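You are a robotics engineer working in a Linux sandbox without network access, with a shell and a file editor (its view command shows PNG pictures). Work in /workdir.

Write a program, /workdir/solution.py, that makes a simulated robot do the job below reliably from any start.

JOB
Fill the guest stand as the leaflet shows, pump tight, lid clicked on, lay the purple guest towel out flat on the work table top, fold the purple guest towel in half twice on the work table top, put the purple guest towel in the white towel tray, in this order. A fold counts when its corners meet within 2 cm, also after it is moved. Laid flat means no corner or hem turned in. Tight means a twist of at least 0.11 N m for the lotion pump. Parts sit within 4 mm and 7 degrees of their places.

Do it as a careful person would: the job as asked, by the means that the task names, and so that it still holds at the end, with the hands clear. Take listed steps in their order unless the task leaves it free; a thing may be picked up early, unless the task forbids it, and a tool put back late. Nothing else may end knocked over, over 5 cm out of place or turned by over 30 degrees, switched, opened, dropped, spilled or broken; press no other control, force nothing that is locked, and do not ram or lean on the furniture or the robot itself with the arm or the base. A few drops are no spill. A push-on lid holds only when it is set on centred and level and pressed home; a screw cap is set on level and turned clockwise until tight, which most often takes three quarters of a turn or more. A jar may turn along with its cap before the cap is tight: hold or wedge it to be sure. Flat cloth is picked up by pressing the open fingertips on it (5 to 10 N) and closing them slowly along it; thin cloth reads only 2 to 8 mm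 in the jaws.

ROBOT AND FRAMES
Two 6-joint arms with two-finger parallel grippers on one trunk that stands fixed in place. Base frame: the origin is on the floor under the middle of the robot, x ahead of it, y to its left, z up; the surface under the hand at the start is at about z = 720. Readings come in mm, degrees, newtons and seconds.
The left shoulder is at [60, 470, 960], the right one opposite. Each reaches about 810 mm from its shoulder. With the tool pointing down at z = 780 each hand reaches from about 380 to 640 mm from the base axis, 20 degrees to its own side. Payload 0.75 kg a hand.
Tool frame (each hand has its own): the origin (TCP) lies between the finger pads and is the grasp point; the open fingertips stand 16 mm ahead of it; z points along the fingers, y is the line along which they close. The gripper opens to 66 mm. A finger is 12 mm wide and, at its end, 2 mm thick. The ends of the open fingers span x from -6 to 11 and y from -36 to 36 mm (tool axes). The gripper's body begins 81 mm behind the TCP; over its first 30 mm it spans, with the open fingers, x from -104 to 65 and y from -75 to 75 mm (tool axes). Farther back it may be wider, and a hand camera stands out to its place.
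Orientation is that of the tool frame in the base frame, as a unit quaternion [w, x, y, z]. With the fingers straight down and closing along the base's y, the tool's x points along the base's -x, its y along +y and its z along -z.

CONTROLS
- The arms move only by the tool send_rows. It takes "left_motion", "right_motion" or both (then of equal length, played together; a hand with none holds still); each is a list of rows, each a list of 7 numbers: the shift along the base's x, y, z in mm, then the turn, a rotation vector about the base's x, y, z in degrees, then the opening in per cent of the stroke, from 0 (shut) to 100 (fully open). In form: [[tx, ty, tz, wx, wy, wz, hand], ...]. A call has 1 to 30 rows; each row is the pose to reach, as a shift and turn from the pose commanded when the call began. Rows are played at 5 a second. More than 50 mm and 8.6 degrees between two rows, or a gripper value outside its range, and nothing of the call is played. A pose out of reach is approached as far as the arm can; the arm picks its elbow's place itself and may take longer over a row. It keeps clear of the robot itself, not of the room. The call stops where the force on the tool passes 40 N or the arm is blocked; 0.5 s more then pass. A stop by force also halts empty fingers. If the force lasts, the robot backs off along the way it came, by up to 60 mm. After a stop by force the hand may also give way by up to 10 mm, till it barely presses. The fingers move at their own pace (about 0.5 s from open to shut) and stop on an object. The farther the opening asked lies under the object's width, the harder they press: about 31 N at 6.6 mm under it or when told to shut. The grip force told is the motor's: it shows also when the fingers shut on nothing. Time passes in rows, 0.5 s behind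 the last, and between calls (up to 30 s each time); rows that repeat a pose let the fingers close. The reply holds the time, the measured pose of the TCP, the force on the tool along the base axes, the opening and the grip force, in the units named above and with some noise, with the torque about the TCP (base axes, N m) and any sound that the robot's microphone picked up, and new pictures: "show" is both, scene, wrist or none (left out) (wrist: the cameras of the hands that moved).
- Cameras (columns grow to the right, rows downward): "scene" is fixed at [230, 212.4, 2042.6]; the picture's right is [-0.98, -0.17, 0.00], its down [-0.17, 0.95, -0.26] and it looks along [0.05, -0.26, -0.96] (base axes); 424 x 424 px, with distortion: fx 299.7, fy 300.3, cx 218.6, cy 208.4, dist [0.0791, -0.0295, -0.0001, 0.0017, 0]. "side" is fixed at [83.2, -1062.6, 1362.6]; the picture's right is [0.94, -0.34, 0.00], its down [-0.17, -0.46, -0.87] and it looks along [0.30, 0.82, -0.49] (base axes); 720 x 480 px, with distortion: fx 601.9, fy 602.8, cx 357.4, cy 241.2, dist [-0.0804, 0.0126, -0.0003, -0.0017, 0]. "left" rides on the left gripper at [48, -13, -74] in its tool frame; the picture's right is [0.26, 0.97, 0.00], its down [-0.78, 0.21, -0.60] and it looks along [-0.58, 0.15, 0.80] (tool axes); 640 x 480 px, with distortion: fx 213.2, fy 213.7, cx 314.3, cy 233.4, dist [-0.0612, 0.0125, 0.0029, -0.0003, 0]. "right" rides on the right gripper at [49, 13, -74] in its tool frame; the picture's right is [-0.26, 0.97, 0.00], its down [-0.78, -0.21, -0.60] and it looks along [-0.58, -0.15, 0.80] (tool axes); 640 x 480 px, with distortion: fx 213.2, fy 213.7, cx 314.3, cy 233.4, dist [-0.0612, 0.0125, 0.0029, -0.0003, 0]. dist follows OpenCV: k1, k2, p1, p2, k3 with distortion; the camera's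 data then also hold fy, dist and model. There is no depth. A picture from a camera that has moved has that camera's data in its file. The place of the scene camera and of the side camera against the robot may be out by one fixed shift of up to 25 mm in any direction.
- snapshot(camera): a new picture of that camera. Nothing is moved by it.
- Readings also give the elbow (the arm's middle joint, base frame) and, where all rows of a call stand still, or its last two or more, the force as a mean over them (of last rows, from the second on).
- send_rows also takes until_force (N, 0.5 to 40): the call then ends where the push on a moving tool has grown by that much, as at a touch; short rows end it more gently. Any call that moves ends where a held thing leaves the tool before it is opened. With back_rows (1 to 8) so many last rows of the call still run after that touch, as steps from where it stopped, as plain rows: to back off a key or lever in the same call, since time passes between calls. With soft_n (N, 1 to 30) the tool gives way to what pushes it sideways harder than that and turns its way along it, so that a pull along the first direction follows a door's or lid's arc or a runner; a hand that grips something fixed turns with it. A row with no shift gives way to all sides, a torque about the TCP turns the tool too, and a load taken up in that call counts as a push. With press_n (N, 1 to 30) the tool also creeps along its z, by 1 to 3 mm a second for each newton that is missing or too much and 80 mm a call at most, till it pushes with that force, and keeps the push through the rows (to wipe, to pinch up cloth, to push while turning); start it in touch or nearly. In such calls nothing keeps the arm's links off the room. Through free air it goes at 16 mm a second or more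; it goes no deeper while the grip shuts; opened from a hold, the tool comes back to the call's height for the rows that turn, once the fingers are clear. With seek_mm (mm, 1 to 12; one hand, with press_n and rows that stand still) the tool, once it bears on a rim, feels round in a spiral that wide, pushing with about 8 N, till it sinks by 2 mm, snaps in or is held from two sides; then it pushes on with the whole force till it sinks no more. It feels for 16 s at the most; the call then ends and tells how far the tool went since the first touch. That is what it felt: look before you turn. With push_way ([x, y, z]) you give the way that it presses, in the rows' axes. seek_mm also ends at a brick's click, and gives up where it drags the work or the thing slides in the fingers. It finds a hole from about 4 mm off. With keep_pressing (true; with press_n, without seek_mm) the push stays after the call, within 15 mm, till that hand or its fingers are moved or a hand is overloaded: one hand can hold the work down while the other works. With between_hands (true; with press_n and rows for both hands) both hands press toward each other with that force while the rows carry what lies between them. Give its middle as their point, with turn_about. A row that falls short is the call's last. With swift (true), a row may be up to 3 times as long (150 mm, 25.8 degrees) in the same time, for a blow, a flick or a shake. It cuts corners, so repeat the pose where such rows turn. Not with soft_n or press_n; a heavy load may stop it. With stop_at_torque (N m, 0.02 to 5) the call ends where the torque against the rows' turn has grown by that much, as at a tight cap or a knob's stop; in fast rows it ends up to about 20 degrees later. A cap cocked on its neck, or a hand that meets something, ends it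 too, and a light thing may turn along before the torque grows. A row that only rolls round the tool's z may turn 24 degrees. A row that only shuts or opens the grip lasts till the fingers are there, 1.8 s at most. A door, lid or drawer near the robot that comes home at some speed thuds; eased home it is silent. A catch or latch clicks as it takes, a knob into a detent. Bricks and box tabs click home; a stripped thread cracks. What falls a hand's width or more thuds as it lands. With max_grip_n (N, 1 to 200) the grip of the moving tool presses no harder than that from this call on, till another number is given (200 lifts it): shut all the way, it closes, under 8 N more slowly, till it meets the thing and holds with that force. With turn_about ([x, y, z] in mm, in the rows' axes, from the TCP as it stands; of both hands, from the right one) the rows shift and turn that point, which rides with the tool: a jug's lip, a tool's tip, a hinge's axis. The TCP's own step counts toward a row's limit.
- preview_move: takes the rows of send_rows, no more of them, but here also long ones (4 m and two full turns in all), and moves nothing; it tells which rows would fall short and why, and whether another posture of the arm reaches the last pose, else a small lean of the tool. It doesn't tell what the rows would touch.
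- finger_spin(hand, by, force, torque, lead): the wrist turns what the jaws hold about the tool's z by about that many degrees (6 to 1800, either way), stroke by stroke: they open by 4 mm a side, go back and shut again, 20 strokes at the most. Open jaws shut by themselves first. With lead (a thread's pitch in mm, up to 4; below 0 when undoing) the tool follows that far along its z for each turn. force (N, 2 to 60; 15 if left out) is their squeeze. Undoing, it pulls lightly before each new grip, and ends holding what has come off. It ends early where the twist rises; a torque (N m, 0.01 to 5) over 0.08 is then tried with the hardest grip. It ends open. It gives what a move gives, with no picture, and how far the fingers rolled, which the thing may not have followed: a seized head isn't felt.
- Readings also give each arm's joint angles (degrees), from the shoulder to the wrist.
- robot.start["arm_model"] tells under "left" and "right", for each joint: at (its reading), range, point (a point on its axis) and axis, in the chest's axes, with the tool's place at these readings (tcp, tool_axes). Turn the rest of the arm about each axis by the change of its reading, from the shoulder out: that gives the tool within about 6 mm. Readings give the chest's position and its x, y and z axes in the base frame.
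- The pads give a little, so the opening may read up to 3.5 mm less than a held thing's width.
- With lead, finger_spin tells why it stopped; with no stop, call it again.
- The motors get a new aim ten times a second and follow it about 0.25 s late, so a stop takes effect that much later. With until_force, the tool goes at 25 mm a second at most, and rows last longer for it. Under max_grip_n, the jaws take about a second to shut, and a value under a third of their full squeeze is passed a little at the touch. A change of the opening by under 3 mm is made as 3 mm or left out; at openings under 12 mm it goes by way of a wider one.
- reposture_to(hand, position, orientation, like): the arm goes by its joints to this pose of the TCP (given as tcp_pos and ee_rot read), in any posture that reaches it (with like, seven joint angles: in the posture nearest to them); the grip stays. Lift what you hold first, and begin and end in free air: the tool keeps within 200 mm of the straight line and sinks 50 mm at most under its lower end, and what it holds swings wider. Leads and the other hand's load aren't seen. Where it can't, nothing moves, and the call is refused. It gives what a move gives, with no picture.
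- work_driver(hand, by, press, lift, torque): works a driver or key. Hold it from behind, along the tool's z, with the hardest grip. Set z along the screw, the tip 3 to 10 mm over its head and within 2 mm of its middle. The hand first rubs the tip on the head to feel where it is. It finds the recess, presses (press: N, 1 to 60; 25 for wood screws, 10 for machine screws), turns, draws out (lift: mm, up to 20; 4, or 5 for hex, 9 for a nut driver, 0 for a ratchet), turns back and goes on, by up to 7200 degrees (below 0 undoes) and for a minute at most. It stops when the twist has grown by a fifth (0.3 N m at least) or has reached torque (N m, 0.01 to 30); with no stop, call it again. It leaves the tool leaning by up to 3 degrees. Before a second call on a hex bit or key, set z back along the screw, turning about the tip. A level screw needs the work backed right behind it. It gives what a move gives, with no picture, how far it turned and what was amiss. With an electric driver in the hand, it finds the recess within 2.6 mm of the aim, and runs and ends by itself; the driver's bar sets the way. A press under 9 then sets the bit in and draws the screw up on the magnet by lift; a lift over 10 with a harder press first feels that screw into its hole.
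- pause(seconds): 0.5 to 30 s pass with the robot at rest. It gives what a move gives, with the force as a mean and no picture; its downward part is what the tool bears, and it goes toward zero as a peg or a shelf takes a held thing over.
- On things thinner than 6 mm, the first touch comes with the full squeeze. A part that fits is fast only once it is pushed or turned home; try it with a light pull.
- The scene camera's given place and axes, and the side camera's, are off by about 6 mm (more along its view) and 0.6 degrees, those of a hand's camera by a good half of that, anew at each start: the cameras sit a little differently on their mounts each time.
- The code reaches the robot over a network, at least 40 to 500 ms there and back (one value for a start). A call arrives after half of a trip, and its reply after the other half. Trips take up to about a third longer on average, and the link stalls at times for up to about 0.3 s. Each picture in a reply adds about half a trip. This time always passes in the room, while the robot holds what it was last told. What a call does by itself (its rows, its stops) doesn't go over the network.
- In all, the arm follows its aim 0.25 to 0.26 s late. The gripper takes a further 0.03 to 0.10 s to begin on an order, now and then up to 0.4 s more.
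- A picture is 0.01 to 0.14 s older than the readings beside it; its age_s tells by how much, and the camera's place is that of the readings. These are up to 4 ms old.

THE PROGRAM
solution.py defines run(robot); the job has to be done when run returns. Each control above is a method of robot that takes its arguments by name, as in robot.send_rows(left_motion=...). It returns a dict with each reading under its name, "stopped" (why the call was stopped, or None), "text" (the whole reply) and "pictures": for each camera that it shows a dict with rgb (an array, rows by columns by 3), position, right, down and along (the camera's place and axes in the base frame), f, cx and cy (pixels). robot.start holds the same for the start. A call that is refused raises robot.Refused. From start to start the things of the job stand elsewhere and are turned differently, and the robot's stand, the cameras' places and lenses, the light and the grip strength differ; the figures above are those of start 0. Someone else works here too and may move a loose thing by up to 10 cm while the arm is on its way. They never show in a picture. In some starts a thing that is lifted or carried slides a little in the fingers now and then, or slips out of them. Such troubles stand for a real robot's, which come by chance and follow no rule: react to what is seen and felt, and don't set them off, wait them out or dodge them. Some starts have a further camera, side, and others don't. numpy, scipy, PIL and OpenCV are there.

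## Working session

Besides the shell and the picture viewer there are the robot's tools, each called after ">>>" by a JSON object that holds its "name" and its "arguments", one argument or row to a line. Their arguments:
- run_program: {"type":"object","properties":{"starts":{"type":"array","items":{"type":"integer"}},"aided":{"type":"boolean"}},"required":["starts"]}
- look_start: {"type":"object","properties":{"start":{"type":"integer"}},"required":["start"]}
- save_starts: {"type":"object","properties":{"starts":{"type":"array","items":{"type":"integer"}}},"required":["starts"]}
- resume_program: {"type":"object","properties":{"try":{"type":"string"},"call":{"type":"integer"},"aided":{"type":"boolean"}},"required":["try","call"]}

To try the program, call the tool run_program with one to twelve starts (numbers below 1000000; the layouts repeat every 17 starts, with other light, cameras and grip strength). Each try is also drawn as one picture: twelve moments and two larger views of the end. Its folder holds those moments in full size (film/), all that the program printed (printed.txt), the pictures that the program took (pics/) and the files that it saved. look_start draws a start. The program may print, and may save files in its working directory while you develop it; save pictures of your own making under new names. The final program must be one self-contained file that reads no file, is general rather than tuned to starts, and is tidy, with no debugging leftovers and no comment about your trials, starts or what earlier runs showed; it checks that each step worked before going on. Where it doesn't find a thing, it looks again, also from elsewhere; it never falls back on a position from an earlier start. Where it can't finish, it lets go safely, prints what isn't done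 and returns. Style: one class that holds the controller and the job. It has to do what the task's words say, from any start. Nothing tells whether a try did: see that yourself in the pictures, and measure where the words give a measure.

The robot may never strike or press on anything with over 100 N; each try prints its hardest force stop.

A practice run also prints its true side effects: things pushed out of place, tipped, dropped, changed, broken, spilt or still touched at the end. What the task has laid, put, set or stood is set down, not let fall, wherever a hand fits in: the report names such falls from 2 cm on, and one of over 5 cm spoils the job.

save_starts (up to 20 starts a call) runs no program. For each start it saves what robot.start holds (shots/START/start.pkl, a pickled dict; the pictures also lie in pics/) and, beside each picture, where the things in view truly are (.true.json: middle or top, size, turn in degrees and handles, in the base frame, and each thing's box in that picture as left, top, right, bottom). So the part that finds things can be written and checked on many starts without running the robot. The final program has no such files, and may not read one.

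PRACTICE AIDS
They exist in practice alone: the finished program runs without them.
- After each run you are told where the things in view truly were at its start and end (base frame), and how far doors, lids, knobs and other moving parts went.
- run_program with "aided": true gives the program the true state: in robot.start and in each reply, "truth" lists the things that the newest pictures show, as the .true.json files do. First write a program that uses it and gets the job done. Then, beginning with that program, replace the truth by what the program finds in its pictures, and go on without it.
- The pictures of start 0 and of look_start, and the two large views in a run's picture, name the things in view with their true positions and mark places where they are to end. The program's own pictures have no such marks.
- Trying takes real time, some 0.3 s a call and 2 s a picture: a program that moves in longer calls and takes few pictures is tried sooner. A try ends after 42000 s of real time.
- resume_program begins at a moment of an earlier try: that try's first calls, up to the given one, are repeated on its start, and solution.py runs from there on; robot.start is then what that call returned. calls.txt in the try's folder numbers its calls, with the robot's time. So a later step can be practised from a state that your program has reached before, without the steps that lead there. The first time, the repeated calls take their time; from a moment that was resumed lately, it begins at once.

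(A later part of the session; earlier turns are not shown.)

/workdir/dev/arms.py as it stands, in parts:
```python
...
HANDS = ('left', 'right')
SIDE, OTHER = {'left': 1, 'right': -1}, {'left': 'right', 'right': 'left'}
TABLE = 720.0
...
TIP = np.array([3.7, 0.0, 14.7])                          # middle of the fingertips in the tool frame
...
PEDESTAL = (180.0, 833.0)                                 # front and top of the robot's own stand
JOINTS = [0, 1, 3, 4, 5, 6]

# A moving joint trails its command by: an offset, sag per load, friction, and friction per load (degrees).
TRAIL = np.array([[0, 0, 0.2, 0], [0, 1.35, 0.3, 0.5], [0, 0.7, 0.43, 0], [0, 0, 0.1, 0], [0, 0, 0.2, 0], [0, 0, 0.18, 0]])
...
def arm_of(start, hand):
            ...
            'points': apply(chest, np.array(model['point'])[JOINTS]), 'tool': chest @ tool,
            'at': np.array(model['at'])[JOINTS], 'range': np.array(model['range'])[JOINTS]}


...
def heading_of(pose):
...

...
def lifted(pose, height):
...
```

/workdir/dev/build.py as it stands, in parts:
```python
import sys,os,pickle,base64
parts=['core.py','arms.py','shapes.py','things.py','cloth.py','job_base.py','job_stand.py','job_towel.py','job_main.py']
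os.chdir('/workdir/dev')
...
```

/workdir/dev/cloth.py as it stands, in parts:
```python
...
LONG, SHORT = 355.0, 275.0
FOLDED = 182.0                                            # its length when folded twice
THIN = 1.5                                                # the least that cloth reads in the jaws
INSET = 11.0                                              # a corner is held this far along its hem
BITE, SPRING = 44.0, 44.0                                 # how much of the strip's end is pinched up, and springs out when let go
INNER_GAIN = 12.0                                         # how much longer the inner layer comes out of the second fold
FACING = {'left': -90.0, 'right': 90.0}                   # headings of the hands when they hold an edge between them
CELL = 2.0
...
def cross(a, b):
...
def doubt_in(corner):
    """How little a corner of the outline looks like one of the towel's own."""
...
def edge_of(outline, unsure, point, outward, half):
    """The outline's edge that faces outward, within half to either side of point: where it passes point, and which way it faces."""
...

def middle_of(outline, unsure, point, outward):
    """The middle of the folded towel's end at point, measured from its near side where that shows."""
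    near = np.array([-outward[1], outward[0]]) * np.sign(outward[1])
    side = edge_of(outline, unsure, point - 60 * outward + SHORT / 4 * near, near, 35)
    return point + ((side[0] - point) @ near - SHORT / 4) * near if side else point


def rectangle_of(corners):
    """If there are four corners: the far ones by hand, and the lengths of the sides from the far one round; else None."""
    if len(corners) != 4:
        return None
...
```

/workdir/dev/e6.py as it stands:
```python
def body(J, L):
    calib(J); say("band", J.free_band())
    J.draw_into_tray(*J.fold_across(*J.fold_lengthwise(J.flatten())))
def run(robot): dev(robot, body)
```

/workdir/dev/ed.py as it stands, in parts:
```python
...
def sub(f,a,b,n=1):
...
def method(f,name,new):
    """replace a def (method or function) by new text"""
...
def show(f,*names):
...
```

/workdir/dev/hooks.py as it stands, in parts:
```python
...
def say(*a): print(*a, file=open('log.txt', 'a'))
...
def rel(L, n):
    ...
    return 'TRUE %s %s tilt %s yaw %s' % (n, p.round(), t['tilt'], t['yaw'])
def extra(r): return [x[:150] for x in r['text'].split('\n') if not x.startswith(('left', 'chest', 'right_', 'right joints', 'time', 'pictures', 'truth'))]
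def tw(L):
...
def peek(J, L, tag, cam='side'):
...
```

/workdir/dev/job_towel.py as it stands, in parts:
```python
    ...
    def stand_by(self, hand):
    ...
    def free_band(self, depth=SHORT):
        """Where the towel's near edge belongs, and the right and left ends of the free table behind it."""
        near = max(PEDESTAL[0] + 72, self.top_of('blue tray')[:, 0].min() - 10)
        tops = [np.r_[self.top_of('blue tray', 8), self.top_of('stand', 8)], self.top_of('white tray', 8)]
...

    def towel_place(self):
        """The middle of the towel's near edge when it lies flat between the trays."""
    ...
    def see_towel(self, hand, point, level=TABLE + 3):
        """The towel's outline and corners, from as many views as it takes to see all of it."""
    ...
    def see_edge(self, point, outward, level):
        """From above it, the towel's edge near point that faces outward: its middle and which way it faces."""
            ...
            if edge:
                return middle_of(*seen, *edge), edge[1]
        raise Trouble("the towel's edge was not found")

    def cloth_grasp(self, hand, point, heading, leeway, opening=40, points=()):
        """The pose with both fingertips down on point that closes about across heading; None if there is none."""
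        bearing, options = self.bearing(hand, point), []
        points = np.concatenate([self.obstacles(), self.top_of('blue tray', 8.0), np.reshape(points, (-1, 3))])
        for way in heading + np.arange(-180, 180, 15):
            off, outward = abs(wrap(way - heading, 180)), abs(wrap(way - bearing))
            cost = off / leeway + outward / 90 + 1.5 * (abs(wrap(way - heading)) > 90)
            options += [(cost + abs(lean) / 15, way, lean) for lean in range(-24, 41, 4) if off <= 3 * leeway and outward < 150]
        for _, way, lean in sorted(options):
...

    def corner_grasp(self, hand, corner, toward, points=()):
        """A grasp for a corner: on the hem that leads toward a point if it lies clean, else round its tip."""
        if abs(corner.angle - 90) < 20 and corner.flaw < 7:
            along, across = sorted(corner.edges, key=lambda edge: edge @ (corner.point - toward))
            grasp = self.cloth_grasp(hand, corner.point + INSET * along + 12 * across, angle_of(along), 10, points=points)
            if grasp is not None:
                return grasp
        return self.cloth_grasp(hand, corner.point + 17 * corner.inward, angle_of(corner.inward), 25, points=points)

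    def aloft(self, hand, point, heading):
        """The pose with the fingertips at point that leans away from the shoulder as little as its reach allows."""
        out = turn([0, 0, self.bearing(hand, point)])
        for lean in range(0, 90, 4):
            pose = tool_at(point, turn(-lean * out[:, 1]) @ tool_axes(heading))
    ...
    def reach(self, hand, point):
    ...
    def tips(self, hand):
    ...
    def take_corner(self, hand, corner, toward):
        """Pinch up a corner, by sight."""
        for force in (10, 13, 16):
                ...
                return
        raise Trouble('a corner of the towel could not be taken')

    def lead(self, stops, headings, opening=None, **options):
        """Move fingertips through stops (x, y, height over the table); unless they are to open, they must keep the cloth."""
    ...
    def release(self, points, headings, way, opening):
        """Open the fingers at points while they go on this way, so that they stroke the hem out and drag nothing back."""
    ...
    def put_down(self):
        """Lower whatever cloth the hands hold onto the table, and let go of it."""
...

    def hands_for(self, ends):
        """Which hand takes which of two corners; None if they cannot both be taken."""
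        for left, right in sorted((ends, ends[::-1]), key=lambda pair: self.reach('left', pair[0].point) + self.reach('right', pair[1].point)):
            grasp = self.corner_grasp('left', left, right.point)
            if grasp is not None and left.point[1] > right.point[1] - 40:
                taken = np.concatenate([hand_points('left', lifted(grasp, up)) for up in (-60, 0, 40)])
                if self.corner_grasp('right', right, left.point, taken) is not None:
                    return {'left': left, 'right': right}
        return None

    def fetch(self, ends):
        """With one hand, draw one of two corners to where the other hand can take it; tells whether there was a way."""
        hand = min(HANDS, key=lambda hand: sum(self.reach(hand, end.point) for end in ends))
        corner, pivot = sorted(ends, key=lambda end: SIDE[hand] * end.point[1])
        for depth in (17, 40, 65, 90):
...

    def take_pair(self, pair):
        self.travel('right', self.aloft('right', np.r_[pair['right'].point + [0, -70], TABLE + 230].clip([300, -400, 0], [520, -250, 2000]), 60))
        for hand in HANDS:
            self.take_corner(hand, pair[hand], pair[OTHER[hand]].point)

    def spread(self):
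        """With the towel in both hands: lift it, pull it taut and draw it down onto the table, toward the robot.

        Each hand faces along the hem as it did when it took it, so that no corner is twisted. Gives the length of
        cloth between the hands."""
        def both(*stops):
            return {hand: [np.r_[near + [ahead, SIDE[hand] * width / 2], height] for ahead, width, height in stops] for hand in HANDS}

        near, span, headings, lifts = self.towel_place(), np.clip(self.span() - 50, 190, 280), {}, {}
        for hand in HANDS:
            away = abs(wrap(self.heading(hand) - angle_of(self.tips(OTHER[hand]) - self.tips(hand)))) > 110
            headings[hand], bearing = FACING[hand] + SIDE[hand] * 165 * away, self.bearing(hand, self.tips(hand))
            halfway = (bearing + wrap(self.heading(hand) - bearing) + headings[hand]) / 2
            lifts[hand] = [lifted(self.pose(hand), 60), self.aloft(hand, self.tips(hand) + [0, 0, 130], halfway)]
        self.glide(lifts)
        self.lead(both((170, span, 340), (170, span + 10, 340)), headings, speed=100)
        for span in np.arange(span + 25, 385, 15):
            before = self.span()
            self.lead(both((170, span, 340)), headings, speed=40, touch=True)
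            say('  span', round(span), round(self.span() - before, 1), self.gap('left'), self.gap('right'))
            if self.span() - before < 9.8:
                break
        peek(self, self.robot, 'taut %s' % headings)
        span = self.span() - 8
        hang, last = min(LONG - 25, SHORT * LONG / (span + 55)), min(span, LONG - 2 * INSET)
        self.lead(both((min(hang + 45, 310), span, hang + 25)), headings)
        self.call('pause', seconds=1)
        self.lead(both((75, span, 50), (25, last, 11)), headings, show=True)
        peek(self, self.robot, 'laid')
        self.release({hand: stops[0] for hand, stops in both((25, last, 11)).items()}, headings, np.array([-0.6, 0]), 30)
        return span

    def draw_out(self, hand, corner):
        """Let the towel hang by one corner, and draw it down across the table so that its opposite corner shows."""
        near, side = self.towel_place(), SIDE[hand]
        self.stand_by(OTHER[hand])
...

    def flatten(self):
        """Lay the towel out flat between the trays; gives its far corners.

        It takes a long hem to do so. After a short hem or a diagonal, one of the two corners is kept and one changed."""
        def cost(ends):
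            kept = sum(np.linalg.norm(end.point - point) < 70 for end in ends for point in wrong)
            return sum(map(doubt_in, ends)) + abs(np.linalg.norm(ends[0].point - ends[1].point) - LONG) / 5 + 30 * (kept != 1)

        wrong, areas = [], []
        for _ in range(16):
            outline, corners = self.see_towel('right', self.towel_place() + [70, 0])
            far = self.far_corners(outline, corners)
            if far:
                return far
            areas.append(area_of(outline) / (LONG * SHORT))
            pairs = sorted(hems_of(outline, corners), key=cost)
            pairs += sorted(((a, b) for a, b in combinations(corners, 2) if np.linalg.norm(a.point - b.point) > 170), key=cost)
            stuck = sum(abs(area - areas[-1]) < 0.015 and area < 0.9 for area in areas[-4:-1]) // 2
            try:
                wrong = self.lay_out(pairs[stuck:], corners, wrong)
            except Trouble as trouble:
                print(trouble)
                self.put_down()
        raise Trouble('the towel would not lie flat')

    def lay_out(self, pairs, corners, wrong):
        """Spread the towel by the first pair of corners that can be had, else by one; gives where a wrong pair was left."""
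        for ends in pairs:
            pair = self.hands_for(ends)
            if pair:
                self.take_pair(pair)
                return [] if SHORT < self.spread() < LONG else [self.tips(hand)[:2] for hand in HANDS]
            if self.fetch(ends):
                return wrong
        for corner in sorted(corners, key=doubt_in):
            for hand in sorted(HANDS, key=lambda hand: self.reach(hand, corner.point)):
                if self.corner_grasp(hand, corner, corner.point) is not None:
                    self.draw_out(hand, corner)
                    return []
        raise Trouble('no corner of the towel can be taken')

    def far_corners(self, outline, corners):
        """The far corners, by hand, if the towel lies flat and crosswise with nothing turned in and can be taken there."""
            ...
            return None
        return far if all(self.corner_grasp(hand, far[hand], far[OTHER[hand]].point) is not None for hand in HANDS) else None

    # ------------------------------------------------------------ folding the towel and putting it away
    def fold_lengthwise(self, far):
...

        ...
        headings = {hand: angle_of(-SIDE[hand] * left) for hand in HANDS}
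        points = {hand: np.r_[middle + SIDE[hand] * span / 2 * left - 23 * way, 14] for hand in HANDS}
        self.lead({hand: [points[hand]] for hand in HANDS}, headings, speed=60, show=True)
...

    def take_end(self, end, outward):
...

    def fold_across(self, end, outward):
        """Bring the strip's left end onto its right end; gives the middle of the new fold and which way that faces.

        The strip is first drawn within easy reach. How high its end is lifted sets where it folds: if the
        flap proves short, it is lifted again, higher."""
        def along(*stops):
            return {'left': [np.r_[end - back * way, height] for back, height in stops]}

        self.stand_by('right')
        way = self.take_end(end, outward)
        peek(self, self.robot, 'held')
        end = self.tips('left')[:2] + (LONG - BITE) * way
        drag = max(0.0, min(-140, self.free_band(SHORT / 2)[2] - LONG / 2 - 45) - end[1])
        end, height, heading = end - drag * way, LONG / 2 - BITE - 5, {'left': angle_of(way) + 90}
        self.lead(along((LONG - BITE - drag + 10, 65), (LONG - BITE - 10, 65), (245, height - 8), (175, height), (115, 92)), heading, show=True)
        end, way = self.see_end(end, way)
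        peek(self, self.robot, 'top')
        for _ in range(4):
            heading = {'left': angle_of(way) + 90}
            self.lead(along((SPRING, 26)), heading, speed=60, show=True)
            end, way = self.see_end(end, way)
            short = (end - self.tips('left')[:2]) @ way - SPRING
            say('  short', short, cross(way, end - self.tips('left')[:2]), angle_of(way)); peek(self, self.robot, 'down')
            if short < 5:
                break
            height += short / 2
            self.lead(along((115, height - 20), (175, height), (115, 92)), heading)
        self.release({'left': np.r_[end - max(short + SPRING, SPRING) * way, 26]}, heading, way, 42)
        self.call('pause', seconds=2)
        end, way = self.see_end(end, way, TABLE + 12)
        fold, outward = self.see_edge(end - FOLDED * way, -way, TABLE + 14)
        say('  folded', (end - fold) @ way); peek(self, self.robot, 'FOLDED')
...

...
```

```bash
cd /workdir/dev
python - <<'E'
from ed import *
f='job_towel.py'
sub('arms.py',"""'range': np.array(model['range'])[JOINTS]}""","""'range': np.maximum(np.array(model['range'])[JOINTS], LEAST[:, None])}""")
sub('arms.py',"""JOINTS = [0, 1, 3, 4, 5, 6]
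""","""JOINTS = [0, 1, 3, 4, 5, 6]
LEAST = np.array([-360, -360, 10, -360, 8, -360])         # the elbow and the wrist are never to be straight
""")
method('cloth.py','hems_of','''
def on_outline(outline, a, b):
    """Whether a hem between two corners can lie all along the outline."""
    return min((b.index - a.index) % len(outline), (a.index - b.index) % len(outline)) * CELL < LONG + 30
''')
method('cloth.py','middle_of','''
def middle_of(outline, unsure, point, outward):
    """The middle of the folded towel's end at point, measured from its far side, the first fold, or else from its near side."""
    far = np.array([outward[1], -outward[0]]) * np.sign(outward[1])
    for way, half in ((far, HALF_STRIP), (-far, SHORT / 4)):
        side = edge_of(outline, unsure, point - 50 * outward + half * way, way, 35)
        if side:
            return point + ((side[0] + cross(side[1], way) * 0 - point) @ way - half) * way
    return point
'''.replace(' + cross(side[1], way) * 0',''))
sub('cloth.py',"FOLDED = 182.0 ","HALF_STRIP = 72.0                                         # half its width when folded once\nFOLDED = 182.0 ")
method(f,'fetch','')
method(f,'corner_grasp','''
    def corner_grasp(self, hand, corner, toward, points=()):
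        """A grasp for a corner: on the hem that leads toward a point if it lies clean, else round its tip, else farther along."""
        along, across = sorted(corner.edges, key=lambda edge: edge @ (corner.point - toward))
        across = unit(across - across @ along * along)
        options = [(inset * along + 12 * across, along, 10 + inset / 8) for inset in (INSET, 35, 60, 85)]
        options.insert(1, (17 * corner.inward, corner.inward, 25))
        for shift, way, leeway in options[abs(corner.angle - 90) > 20 or corner.flaw > 7:]:
            grasp = self.cloth_grasp(hand, corner.point + shift, angle_of(way), leeway, points=points)
            if grasp is not None:
                return grasp
        return None
'''.replace("options[abs(corner.angle - 90) > 20 or corner.flaw > 7:]","options[int(abs(corner.angle - 90) > 20 or corner.flaw > 7):]"))
sub(f,"""        bearing, options = self.bearing(hand, point), []
        points = np.concatenate([self.obstacles(), self.top_of('blue tray', 8.0), np.reshape(points, (-1, 3))])
""","""        bearing, options = self.bearing(hand, point), []
        points = np.concatenate([self.obstacles(), self.top_of('blue tray', 8.0), np.reshape(points, (-1, 3))])
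        points[points[:, 0] <= PEDESTAL[0]] += [12, 0, 12]
        if point[0] < self.free_band()[0] - 35:
            return None
""")
method(f,'hands_for','''
    def hands_for(self, ends):
        """Which hand best takes which of two corners, and how far from them both the grasps lie; None if there is no way."""
        options = [(np.inf, None)]
        for left, right in (pair for pair in (ends, ends[::-1]) if pair[0].point[1] > pair[1].point[1] - 40):
            first = self.corner_grasp('left', left, right.point)
            if first is not None:
                taken = np.concatenate([hand_points('left', lifted(first, up)) for up in (-60, 0, 40)]) - [0, 15, 0]
                second = self.corner_grasp('right', right, left.point, taken)
                if second is not None:
                    miss = np.linalg.norm(apply(first, TIP)[:2] - left.point) + np.linalg.norm(apply(second, TIP)[:2] - right.point)
                    options.append((miss + (right.point[1] - left.point[1]) / 100, {'left': left, 'right': right}))
        return min(options, key=lambda option: option[0])
''')
method(f,'spread','''
    def spread(self):
        """With the towel in both hands: lift it, pull it taut and draw it down onto the table, toward the robot.

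        Each hand faces along the hem about as it did when it took it, so that no corner is twisted. Gives the length
        of cloth between the hands."""
        def both(*stops):
            return {hand: [np.r_[near + [ahead, SIDE[hand] * width / 2], height] for ahead, width, height in stops] for hand in HANDS}

        near, span, headings, lifts = self.towel_place(), np.clip(self.span() - 50, 215, 280), {}, {}
        for hand in HANDS:
            away = abs(wrap(self.heading(hand) - angle_of(self.tips(OTHER[hand]) - self.tips(hand)))) > 100
            headings[hand], bearing = SIDE[hand] * (50 if away else -50), self.bearing(hand, self.tips(hand))
            halfway = (bearing + wrap(self.heading(hand) - bearing) + headings[hand]) / 2
            lifts[hand] = [lifted(self.pose(hand), 60), self.aloft(hand, self.tips(hand) + [0, SIDE[hand] * max(0, 130 - self.span() / 2), 130], halfway)]
        self.glide(lifts)
        self.lead(both((160, span, 340), (160, span + 10, 340)), headings, speed=100)
        for span in np.arange(span + 25, 385, 15):
            before = self.span()
            self.lead(both((160, span, 340)), headings, speed=40, touch=True)
            say('  span', round(span), round(self.span() - before, 1), self.gap('left'), self.gap('right'))
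            if self.span() - before < 9.8:
                break
        peek(self, self.robot, 'taut %s %.0f' % (list(headings.values()), self.span()))
        span = self.span() - 8
        hang, last = min(LONG - 25, SHORT * LONG / (span + 55)), min(span, LONG - 2 * INSET)
        headings = {hand: FACING[hand] if span > SHORT and headings[hand] * FACING[hand] > 0 else headings[hand] for hand in HANDS}
        self.lead(both((min(hang + 45, 310), span, hang + 25)), headings)
        self.call('pause', seconds=1)
        self.lead(both((75, span, 50), (28, last, 12)), headings, show=True)
        peek(self, self.robot, 'laid')
        self.release({hand: stops[0] for hand, stops in both((28, last, 12)).items()}, headings, np.array([-0.3, 0]), 30)
        return span
''')
method(f,'flatten','''
    def flatten(self):
        """Lay the towel out flat between the trays; gives its far corners.

        It takes a long hem to do so. Once that is found it is kept; after a short hem or a diagonal, one of the
        two corners is changed. The longer this takes, the more is left to chance."""
        def count(ends, points):
            return sum(any(np.linalg.norm(end.point - point) < 65 for point in points) for end in ends)

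        def cost(ends):
            beyond = np.linalg.norm(ends[0].point - ends[1].point) - LONG
            return sum(map(doubt_in, ends)) + max(beyond / 2, -beyond / 5) + 6 * (not on_outline(outline, *ends)) + \\
                keeping[count(ends, held)] + 25 * count(ends, missed) + chance.uniform(0, 8 * max(0, attempt - 4))

        held, keeping, missed, chance = [], (0,), [], np.random.default_rng(0)
        for attempt in range(20):
            try:
                outline, corners = self.see_towel('right', self.towel_place() + [70, 0])
                far = self.far_corners(outline, corners)
                if far:
                    return far
                pair = self.best_pair([(cost(ends), ends) for ends in combinations(corners, 2)])
                if pair:
                    missed += [corner.point for corner in pair.values()]
                    length = self.take_pair(pair) + self.spread()
                    held, keeping = [self.tips(hand)[:2] for hand in HANDS], (0, 15, -8) if abs(length - LONG) < 38 else (30, 0, 30)
                    say('  length', length)
                else:
                    self.draw_out(sorted(corners, key=lambda corner: doubt_in(corner) + 25 * count([corner], missed)))
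                    held = []
                missed = []
            except Trouble as trouble:
                print(trouble)
                self.put_down()
        raise Trouble('the towel would not lie flat')

    def best_pair(self, options):
        """Of (cost, two corners), the cheapest that can be taken, counting in how well; by hand, or None."""
        least, best = np.inf, None
        for cost, ends in sorted(options, key=lambda option: option[0]):
            if cost + 8 < least and np.linalg.norm(ends[0].point - ends[1].point) > 170:
                miss, pair = self.hands_for(ends)
                if cost + miss / 4 < least:
                    least, best = cost + miss / 4, pair
        return best
''')
method(f,'lay_out','')
method(f,'take_pair','''
    def take_pair(self, pair):
        """Pinch up a corner with each hand; gives how far from them both the grasps lie."""
        waiting = np.clip(pair['right'].point - [0, 70], [300, -400], [520, -250])
        self.travel('right', self.aloft('right', np.r_[waiting, TABLE + 230], 50))
        return sum(self.take_corner(hand, pair[hand], pair[OTHER[hand]].point) for hand in HANDS)
''')
sub(f,'''                return
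        raise Trouble('a corner of''','''                return np.linalg.norm(apply(grasp, TIP)[:2] - corner.point)
        raise Trouble('a corner of''')
sub(f,'Pinch up a corner, by sight.','Pinch up a corner, by sight; gives how far from it the grasp lies.')
sub(f,'''    def draw_out(self, hand, corner):
        """Let the towel hang by one corner, and draw it down across the table so that its opposite corner shows."""
''','''    def draw_out(self, corners):
        """Let the towel hang by the first corner that can be had, and draw it down across the table so that others show."""
        hand, corner = next(((hand, corner) for corner in corners for hand in HANDS[::-1]
                             if self.corner_grasp(hand, corner, corner.point) is not None), (None, None))
        if not hand:
            raise Trouble('no corner of the towel can be taken')
''')
sub(f,"""        return far if all(self.corner_grasp(hand, far[hand], far[OTHER[hand]].point) is not None for hand in HANDS) else None
""","""        for hand in HANDS:
            grasp = self.corner_grasp(hand, far[hand], far[OTHER[hand]].point)
            if grasp is None or np.linalg.norm(apply(grasp, TIP)[:2] - far[hand].point) > 25 or abs(wrap(heading_of(grasp) - FACING[hand])) > 30:
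                return None
        return far
""")
sub(f,"near = max(PEDESTAL[0] + 72,","near = max(PEDESTAL[0] + 74,")
sub(f,"- 23 * way, 14]","- 23 * way, 20]")
method(f,'fold_across','''
    def fold_across(self, end, outward):
        """Bring the strip's left end onto its right end; gives the middle of the new fold and which way that faces.

        The strip is first drawn within easy reach. Its end goes over in a high arc, which leaves the lower half where it lies."""
        def along(*stops):
            return {'left': [np.r_[end - back * way, height] for back, height in stops]}, {'left': angle_of(way) + 90}

        self.stand_by('right')
        way = self.take_end(end, outward)
        peek(self, self.robot, 'held')
        end = self.tips('left')[:2] + (LONG - BITE) * way
        drag = max(0.0, min(-130, self.free_band(SHORT / 2)[2] - FOLDED - 35) - end[1])
        end = end - drag * way
        self.lead(*along((LONG - BITE - drag + 10, 60), (LONG - BITE - 5, 65), (245, 125), (165, 162)), show=True)
        end, way = self.see_end(end, way)
        peek(self, self.robot, 'top')
        self.lead(*along((100, 120), (60, 70)), show=True)
        end = end + (self.see_end(end, way)[0] - end) @ way * way
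        stops, heading = along((SPRING, 26))
        self.lead(stops, heading, speed=60, show=True)
        peek(self, self.robot, 'down')
        self.release({'left': stops['left'][0]}, heading, way, 42)
        self.call('pause', seconds=2)
        end, way = self.see_end(end, way, TABLE + 12)
        fold, outward = self.see_edge(end - FOLDED * way, -way, TABLE + 14)
        say('  folded', (end - fold) @ way); peek(self, self.robot, 'FOLDED')
        if abs((end - fold) @ way - FOLDED) > 14:
            raise Trouble('the second fold came out crooked')
        return fold, outward
''')
sub('cloth.py',"BITE, SPRING = 44.0, 44.0","BITE, SPRING = 44.0, 49.0")
E
cat > sm.py <<'E'
import sys,re,glob,json,numpy as np
for d in sorted(glob.glob('../runs/%s_*'%sys.argv[1])):
    out=[]; f2=False
    try: lines=open(d+'/log.txt').read().split('\n')
    except: continue
    for l in lines:
        m=re.search(r'(\[\[.*\]\]) (\S+) (\S+) gap',l); c=np.array(json.loads(m.group(1))) if m else None; w=l.split() or ['']
        n=re.search(r'\((\d+)\) \[\[',l); n=n and n.group(1)
        if w[0]=='taut':
            top=np.argsort(-c[:,2])[:2]; top=sorted(top,key=lambda k:-c[k,1]); out.append('lay%d%d%s'%(*top,''.join('r' if (int(x.strip('[],'))>0)==(i==0) else '.' for i,x in enumerate(w[1:3]))))
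        elif w[0]=='length': out[-1]+=':%.0f'%float(w[1])
        elif w[0]=='seen': last=c; out.append('%s@%s'%(m.group(2),n))
        elif w[0]=='closed' and float(w[1])<1.5: out.append('MISS')
        elif w[0]=='STOP': out.append('STOP'+w[1]+' '+(re.search(r'\(row \d+: ([^;]*)',l) or re.search(r'\): ([^;]*)',l) or re.search('()',l)).group(1))
        elif w[0]=='strip':
            l_=np.argsort(-last[:,1]); P=[sorted(p,key=lambda k:last[k,2]) for p in (l_[:2],l_[2:])]; out.append('\n   FOLD1 top-bottom L%s R%s size %s'%(*[(last[p[1]]-last[p[0]]).tolist() for p in P],l[8:]))
        elif w[0]=='folded': out.append('len %.0f'%float(w[1]))
        elif w[0] in('FOLDED','TRAY'): out.append('\n   %s@%s spread %s rel(2nd,3rd,top) %s'%(w[0],n,w[2],(c[[P[1][1],P[0][1],P[0][0]]]-c[P[1][0]]).tolist()))
        elif 'Error' in w[0] or 'Trouble' in w[0] or 'Slipped' in w[0] or w[0]=='NOTE': out.append(l[:150])
    print(d.split('/')[-1],' '.join(out))
E
sed -i "s/if not x.startswith(('left', 'chest'/if not x.startswith(('left_', 'left joints', 'chest'/" hooks.py; python build.py e6.py
```

```text
(no output)
```

>>> {"name": "run_program", "arguments": {
  "starts": [13,16,10,2],
  "aided": true
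}}

```text
start 13: the program ran to its end; ended at 950 s after 308 calls; force stops 0; side effects: none; picture: runs/044_start13/film.png
truly, at the start (base frame, mm): guest stand middle [460.0, -490.0, 745.0], turned -90.0 degrees; round soap dish middle [325.0, -415.0, 739.0], turned -90.0 degrees; round rose soap middle [260.0, -415.0, 736.0], turned -90.0 degrees; tooth mug middle [326.0, -488.0, 763.0], turned -90.0 degrees; guest toothbrush middle [225.0, -506.0, 736.0], turned 0.0 degrees; lotion flask middle [261.0, -472.0, 763.0], turned -90.0 degrees; cotton wool pot middle [266.0, -533.0, 745.0], turned -90.0 degrees; lotion pump middle [318.0, -570.0, 759.0], turned -90.0 degrees; wooden pot lid middle [428.0, -542.0, 756.0], turned -90.0 degrees; purple guest towel middle [376.0, -170.0, 739.0], its own corners [[294.0, -81.0, 724.0], [369.0, -193.0, 723.0], [294.0, -280.0, 723.0], [506.0, -142.0, 723.0]], 30% lying open; work table top top [550.0, -138.0, 720.0], turned -90.0 degrees; guest towel tray top [363.0, 159.0, 725.0], turned -92.0 degrees; toiletries tray middle [278.0, -490.0, 745.0], turned -90.0 degrees; white towel tray middle [363.0, 159.0, 735.0], turned -92.0 degrees
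truly, at the end (base frame, mm): guest stand middle [460.0, -490.0, 745.0], turned -90.0 degrees; round soap dish middle [325.0, -415.0, 739.0], turned -90.0 degrees; round rose soap middle [260.0, -415.0, 736.0], turned -90.0 degrees; tooth mug middle [326.0, -488.0, 763.0], turned -90.0 degrees; guest toothbrush middle [225.0, -506.0, 736.0], turned 0.0 degrees; lotion flask middle [261.0, -472.0, 763.0], turned -90.0 degrees; cotton wool pot middle [266.0, -533.0, 745.0], turned -90.0 degrees; lotion pump middle [318.0, -570.0, 759.0], turned -90.0 degrees; wooden pot lid middle [428.0, -542.0, 756.0], turned -90.0 degrees; purple guest towel middle [320.0, -139.0, 726.0], its own corners [[254.0, 33.0, 723.0], [266.0, -316.0, 728.0], [272.0, -321.0, 730.0], [241.0, 31.0, 728.0]], 51% lying open; work table top top [550.0, -138.0, 720.0], turned -90.0 degrees; guest towel tray top [363.0, 159.0, 725.0], turned -92.0 degrees; white towel tray middle [363.0, 159.0, 735.0], turned -92.0 degrees; toiletries tray middle [278.0, -490.0, 745.0], turned -90.0 degrees
truly, parts that move: shipping carton left wall turns from 90 (shut) to 0 (open) degrees: 2 at the start, 2 to 2 on the way, 2 at the end; shipping carton left bottom flap turns from 90 (shut) to 0 (open) degrees: 0 at the start, 0 to 0 on the way, 0 at the end
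CRASH Trouble('the folded towel could not be taken by its end')

start 16: the program ran to its end; ended at 413 s after 149 calls; force stops 0; side effects: guest towel purple is still touched; picture: runs/044_start16/film.png
truly, at the start (base frame, mm): guest stand middle [560.0, -340.0, 745.0], turned -90.0 degrees; round soap dish middle [425.0, -265.0, 739.0], turned -90.0 degrees; round rose soap middle [360.0, -265.0, 736.0], turned -90.0 degrees; tooth mug middle [426.0, -338.0, 763.0], turned -90.0 degrees; guest toothbrush middle [325.0, -356.0, 736.0], turned 0.0 degrees; lotion flask middle [361.0, -322.0, 763.0], turned -90.0 degrees; cotton wool pot middle [366.0, -383.0, 745.0], turned -90.0 degrees; lotion pump middle [418.0, -420.0, 759.0], turned -90.0 degrees; wooden pot lid middle [528.0, -392.0, 756.0], turned -90.0 degrees; purple guest towel middle [476.0, -20.0, 739.0], its own corners [[394.0, 69.0, 724.0], [469.0, -43.0, 723.0], [394.0, -130.0, 723.0], [606.0, 8.0, 723.0]], 30% lying open; work table top top [650.0, 12.0, 720.0], turned -90.0 degrees; guest towel tray top [482.0, 339.0, 725.0], turned -86.0 degrees; toiletries tray middle [378.0, -340.0, 745.0], turned -90.0 degrees; white towel tray middle [482.0, 339.0, 735.0], turned -86.0 degrees
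truly, at the end (base frame, mm): guest stand middle [560.0, -340.0, 745.0], turned -90.0 degrees; round soap dish middle [425.0, -265.0, 739.0], turned -90.0 degrees; round rose soap middle [360.0, -265.0, 736.0], turned -90.0 degrees; tooth mug middle [426.0, -338.0, 763.0], turned -90.0 degrees; guest toothbrush middle [325.0, -356.0, 736.0], turned 0.0 degrees; lotion flask middle [361.0, -322.0, 763.0], turned -90.0 degrees; cotton wool pot middle [366.0, -383.0, 745.0], turned -90.0 degrees; lotion pump middle [418.0, -420.0, 759.0], turned -90.0 degrees; wooden pot lid middle [528.0, -392.0, 756.0], turned -90.0 degrees; purple guest towel middle [358.0, -10.0, 727.0], its own corners [[322.0, 157.0, 731.0], [326.0, -176.0, 736.0], [296.0, -181.0, 729.0], [288.0, 166.0, 723.0]], 50% lying open; work table top top [650.0, 12.0, 720.0], turned -90.0 degrees; guest towel tray top [482.0, 339.0, 725.0], turned -86.0 degrees; toiletries tray middle [378.0, -340.0, 745.0], turned -90.0 degrees; white towel tray middle [482.0, 339.0, 735.0], turned -86.0 degrees
CRASH Slipped('the towel slipped')

start 10: the program ran to its end; ended at 711 s after 268 calls; force stops 0; side effects: none; picture: runs/044_start10/film.png
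truly, at the start (base frame, mm): guest stand middle [589.0, -392.0, 745.0], turned -87.0 degrees; round soap dish middle [425.0, -315.0, 739.0], turned -90.0 degrees; round rose soap middle [360.0, -315.0, 736.0], turned -90.0 degrees; tooth mug middle [426.0, -388.0, 763.0], turned -90.0 degrees; guest toothbrush middle [325.0, -406.0, 736.0], turned 0.0 degrees; lotion flask middle [361.0, -372.0, 763.0], turned -90.0 degrees; cotton wool pot middle [366.0, -433.0, 745.0], turned -90.0 degrees; lotion pump middle [418.0, -470.0, 759.0], turned -90.0 degrees; wooden pot lid middle [559.0, -445.0, 756.0], turned -87.0 degrees; purple guest towel middle [476.0, -70.0, 739.0], its own corners [[394.0, 19.0, 724.0], [469.0, -93.0, 723.0], [394.0, -180.0, 723.0], [606.0, -42.0, 723.0]], 30% lying open; work table top top [650.0, -38.0, 720.0], turned -90.0 degrees; guest towel tray top [466.0, 252.0, 725.0], turned -73.0 degrees; toiletries tray middle [378.0, -390.0, 745.0], turned -90.0 degrees; white towel tray middle [466.0, 252.0, 735.0], turned -73.0 degrees
truly, at the end (base frame, mm): guest stand middle [589.0, -392.0, 745.0], turned -87.0 degrees; round soap dish middle [425.0, -315.0, 739.0], turned -90.0 degrees; round rose soap middle [360.0, -315.0, 736.0], turned -90.0 degrees; tooth mug middle [426.0, -388.0, 763.0], turned -90.0 degrees; guest toothbrush middle [325.0, -406.0, 736.0], turned 0.0 degrees; lotion flask middle [361.0, -372.0, 763.0], turned -90.0 degrees; cotton wool pot middle [366.0, -433.0, 745.0], turned -90.0 degrees; lotion pump middle [418.0, -470.0, 759.0], turned -90.0 degrees; wooden pot lid middle [559.0, -445.0, 756.0], turned -87.0 degrees; purple guest towel middle [464.0, 257.0, 737.0], its own corners [[434.0, 155.0,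 740.0], [423.0, 172.0, 728.0], [409.0, 172.0, 736.0], [445.0, 136.0, 728.0]], 29% lying open; work table top top [650.0, -38.0, 720.0], turned -90.0 degrees; guest towel tray top [466.0, 252.0, 725.0], turned -73.0 degrees; white towel tray middle [466.0, 252.0, 735.0], turned -73.0 degrees; toiletries tray middle [378.0, -390.0, 745.0], turned -90.0 degrees

start 2: the program ran to its end; ended at 757 s after 269 calls; force stops 0; side effects: none; picture: runs/044_start2/film.png
truly, at the start (base frame, mm): guest stand middle [510.0, -440.0, 745.0], turned -90.0 degrees; round soap dish middle [373.0, -388.0, 739.0], turned -94.0 degrees; round rose soap middle [308.0, -383.0, 736.0], turned -94.0 degrees; tooth mug middle [369.0, -460.0, 763.0], turned -94.0 degrees; guest toothbrush middle [267.0, -470.0, 736.0], turned -4.0 degrees; lotion flask middle [305.0, -440.0, 763.0], turned -94.0 degrees; cotton wool pot middle [306.0, -501.0, 745.0], turned -94.0 degrees; lotion pump middle [354.0, -542.0, 759.0], turned -94.0 degrees; wooden pot lid middle [478.0, -492.0, 756.0], turned -90.0 degrees; purple guest towel middle [426.0, -120.0, 739.0], its own corners [[344.0, -31.0, 724.0], [419.0, -143.0, 723.0], [344.0, -230.0, 723.0], [556.0, -92.0, 723.0]], 30% lying open; work table top top [600.0, -88.0, 720.0], turned -90.0 degrees; guest towel tray top [414.0, 245.0, 725.0], turned -58.0 degrees; toiletries tray middle [321.0, -459.0, 745.0], turned -94.0 degrees; white towel tray middle [414.0, 245.0, 735.0], turned -58.0 degrees
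truly, at the end (base frame, mm): guest stand middle [510.0, -440.0, 745.0], turned -90.0 degrees; round soap dish middle [373.0, -388.0, 739.0], turned -94.0 degrees; round rose soap middle [308.0, -383.0, 736.0], turned -94.0 degrees; tooth mug middle [369.0, -460.0, 763.0], turned -94.0 degrees; guest toothbrush middle [267.0, -470.0, 736.0], turned -4.0 degrees; lotion flask middle [305.0, -440.0, 763.0], turned -94.0 degrees; cotton wool pot middle [306.0, -501.0, 745.0], turned -94.0 degrees; lotion pump middle [354.0, -542.0, 759.0], turned -94.0 degrees; wooden pot lid middle [478.0, -492.0, 756.0], turned -90.0 degrees; purple guest towel middle [398.0, 253.0, 737.0], its own corners [[389.0, 140.0, 737.0], [373.0, 152.0, 734.0], [375.0, 153.0, 728.0], [381.0, 151.0, 754.0]], 27% lying open; work table top top [600.0, -88.0, 720.0], turned -90.0 degrees; guest towel tray top [414.0, 245.0, 725.0], turned -58.0 degrees; white towel tray middle [414.0, 245.0, 735.0], turned -58.0 degrees; toiletries tray middle [321.0, -459.0, 745.0], turned -94.0 degrees
the towel slipped
```

```bash
cd /workdir/dev && python sm.py 044
```

```text
044_start10 0.3@8 lay02..:401 0.5@42 lay01..:354 0.41@71 lay01..:350 0.45@101 lay01..:364 0.6@131 lay01..:357 0.88@159 lay01..:355 0.97@187 lay01..:354 0.97@216 0.49@238 
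   FOLD1 top-bottom L[-1, -6, 21] R[-17, 4, 13] size [147.4 374.3] len 185 
   FOLDED@256 spread 53.0 rel(2nd,3rd,top) [[-18, 5, 11], [7, -42, 0], [11, -29, 7]] 
   TRAY@268 spread 51.0 rel(2nd,3rd,top) [[-14, 0, 8], [22, -36, 0], [11, -17, 12]]
044_start13 0.3@9 lay02..:397 0.54@44 lay32..:303 0.82@70 lay03r.:277 0.84@97 STOP107 the arm would meet the other arm STOP110 the arm would meet the other arm STOP111 the arm would meet the other arm lay01..:339 0.96@129 lay01..:359 0.89@159 lay01..:350 0.95@189 lay01..:345 0.93@216 lay01..:348 0.98@245 lay01..:353 0.99@275 0.5@298 
   FOLD1 top-bottom L[-20, -12, 2] R[15, -11, 7] size [147.2 366.7] <run_path>.Trouble: the folded towel could not be taken by its end
044_start16 0.3@7 lay02..:402 0.5@41 lay01..:357 0.49@70 STOP81 the held thing left the tool MISS lay01..:371 0.94@104 lay32.. STOP124 the arm is stretched:356 0.98@135 <run_path>.Slipped: the towel slipped
044_start2 0.3@8 lay03.r:285 0.66@36 lay01..:362 0.85@68 lay01..:362 0.87@97 lay32.. STOP118 the held thing left the tool 0.34@127 lay32.r:328 0.95@161 lay32..:364 0.95@189 lay32..:362 0.98@218 0.52@239 
   FOLD1 top-bottom L[-6, -9, 13] R[5, -2, 21] size [150.  373.4] len 190 
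   FOLDED@257 spread 30.0 rel(2nd,3rd,top) [[-4, -4, 7], [6, -29, 3], [7, -20, 24]] 
   TRAY@269 spread 20.0 rel(2nd,3rd,top) [[-2, -1, 6], [14, -13, 9], [6, -2, 26]]
```

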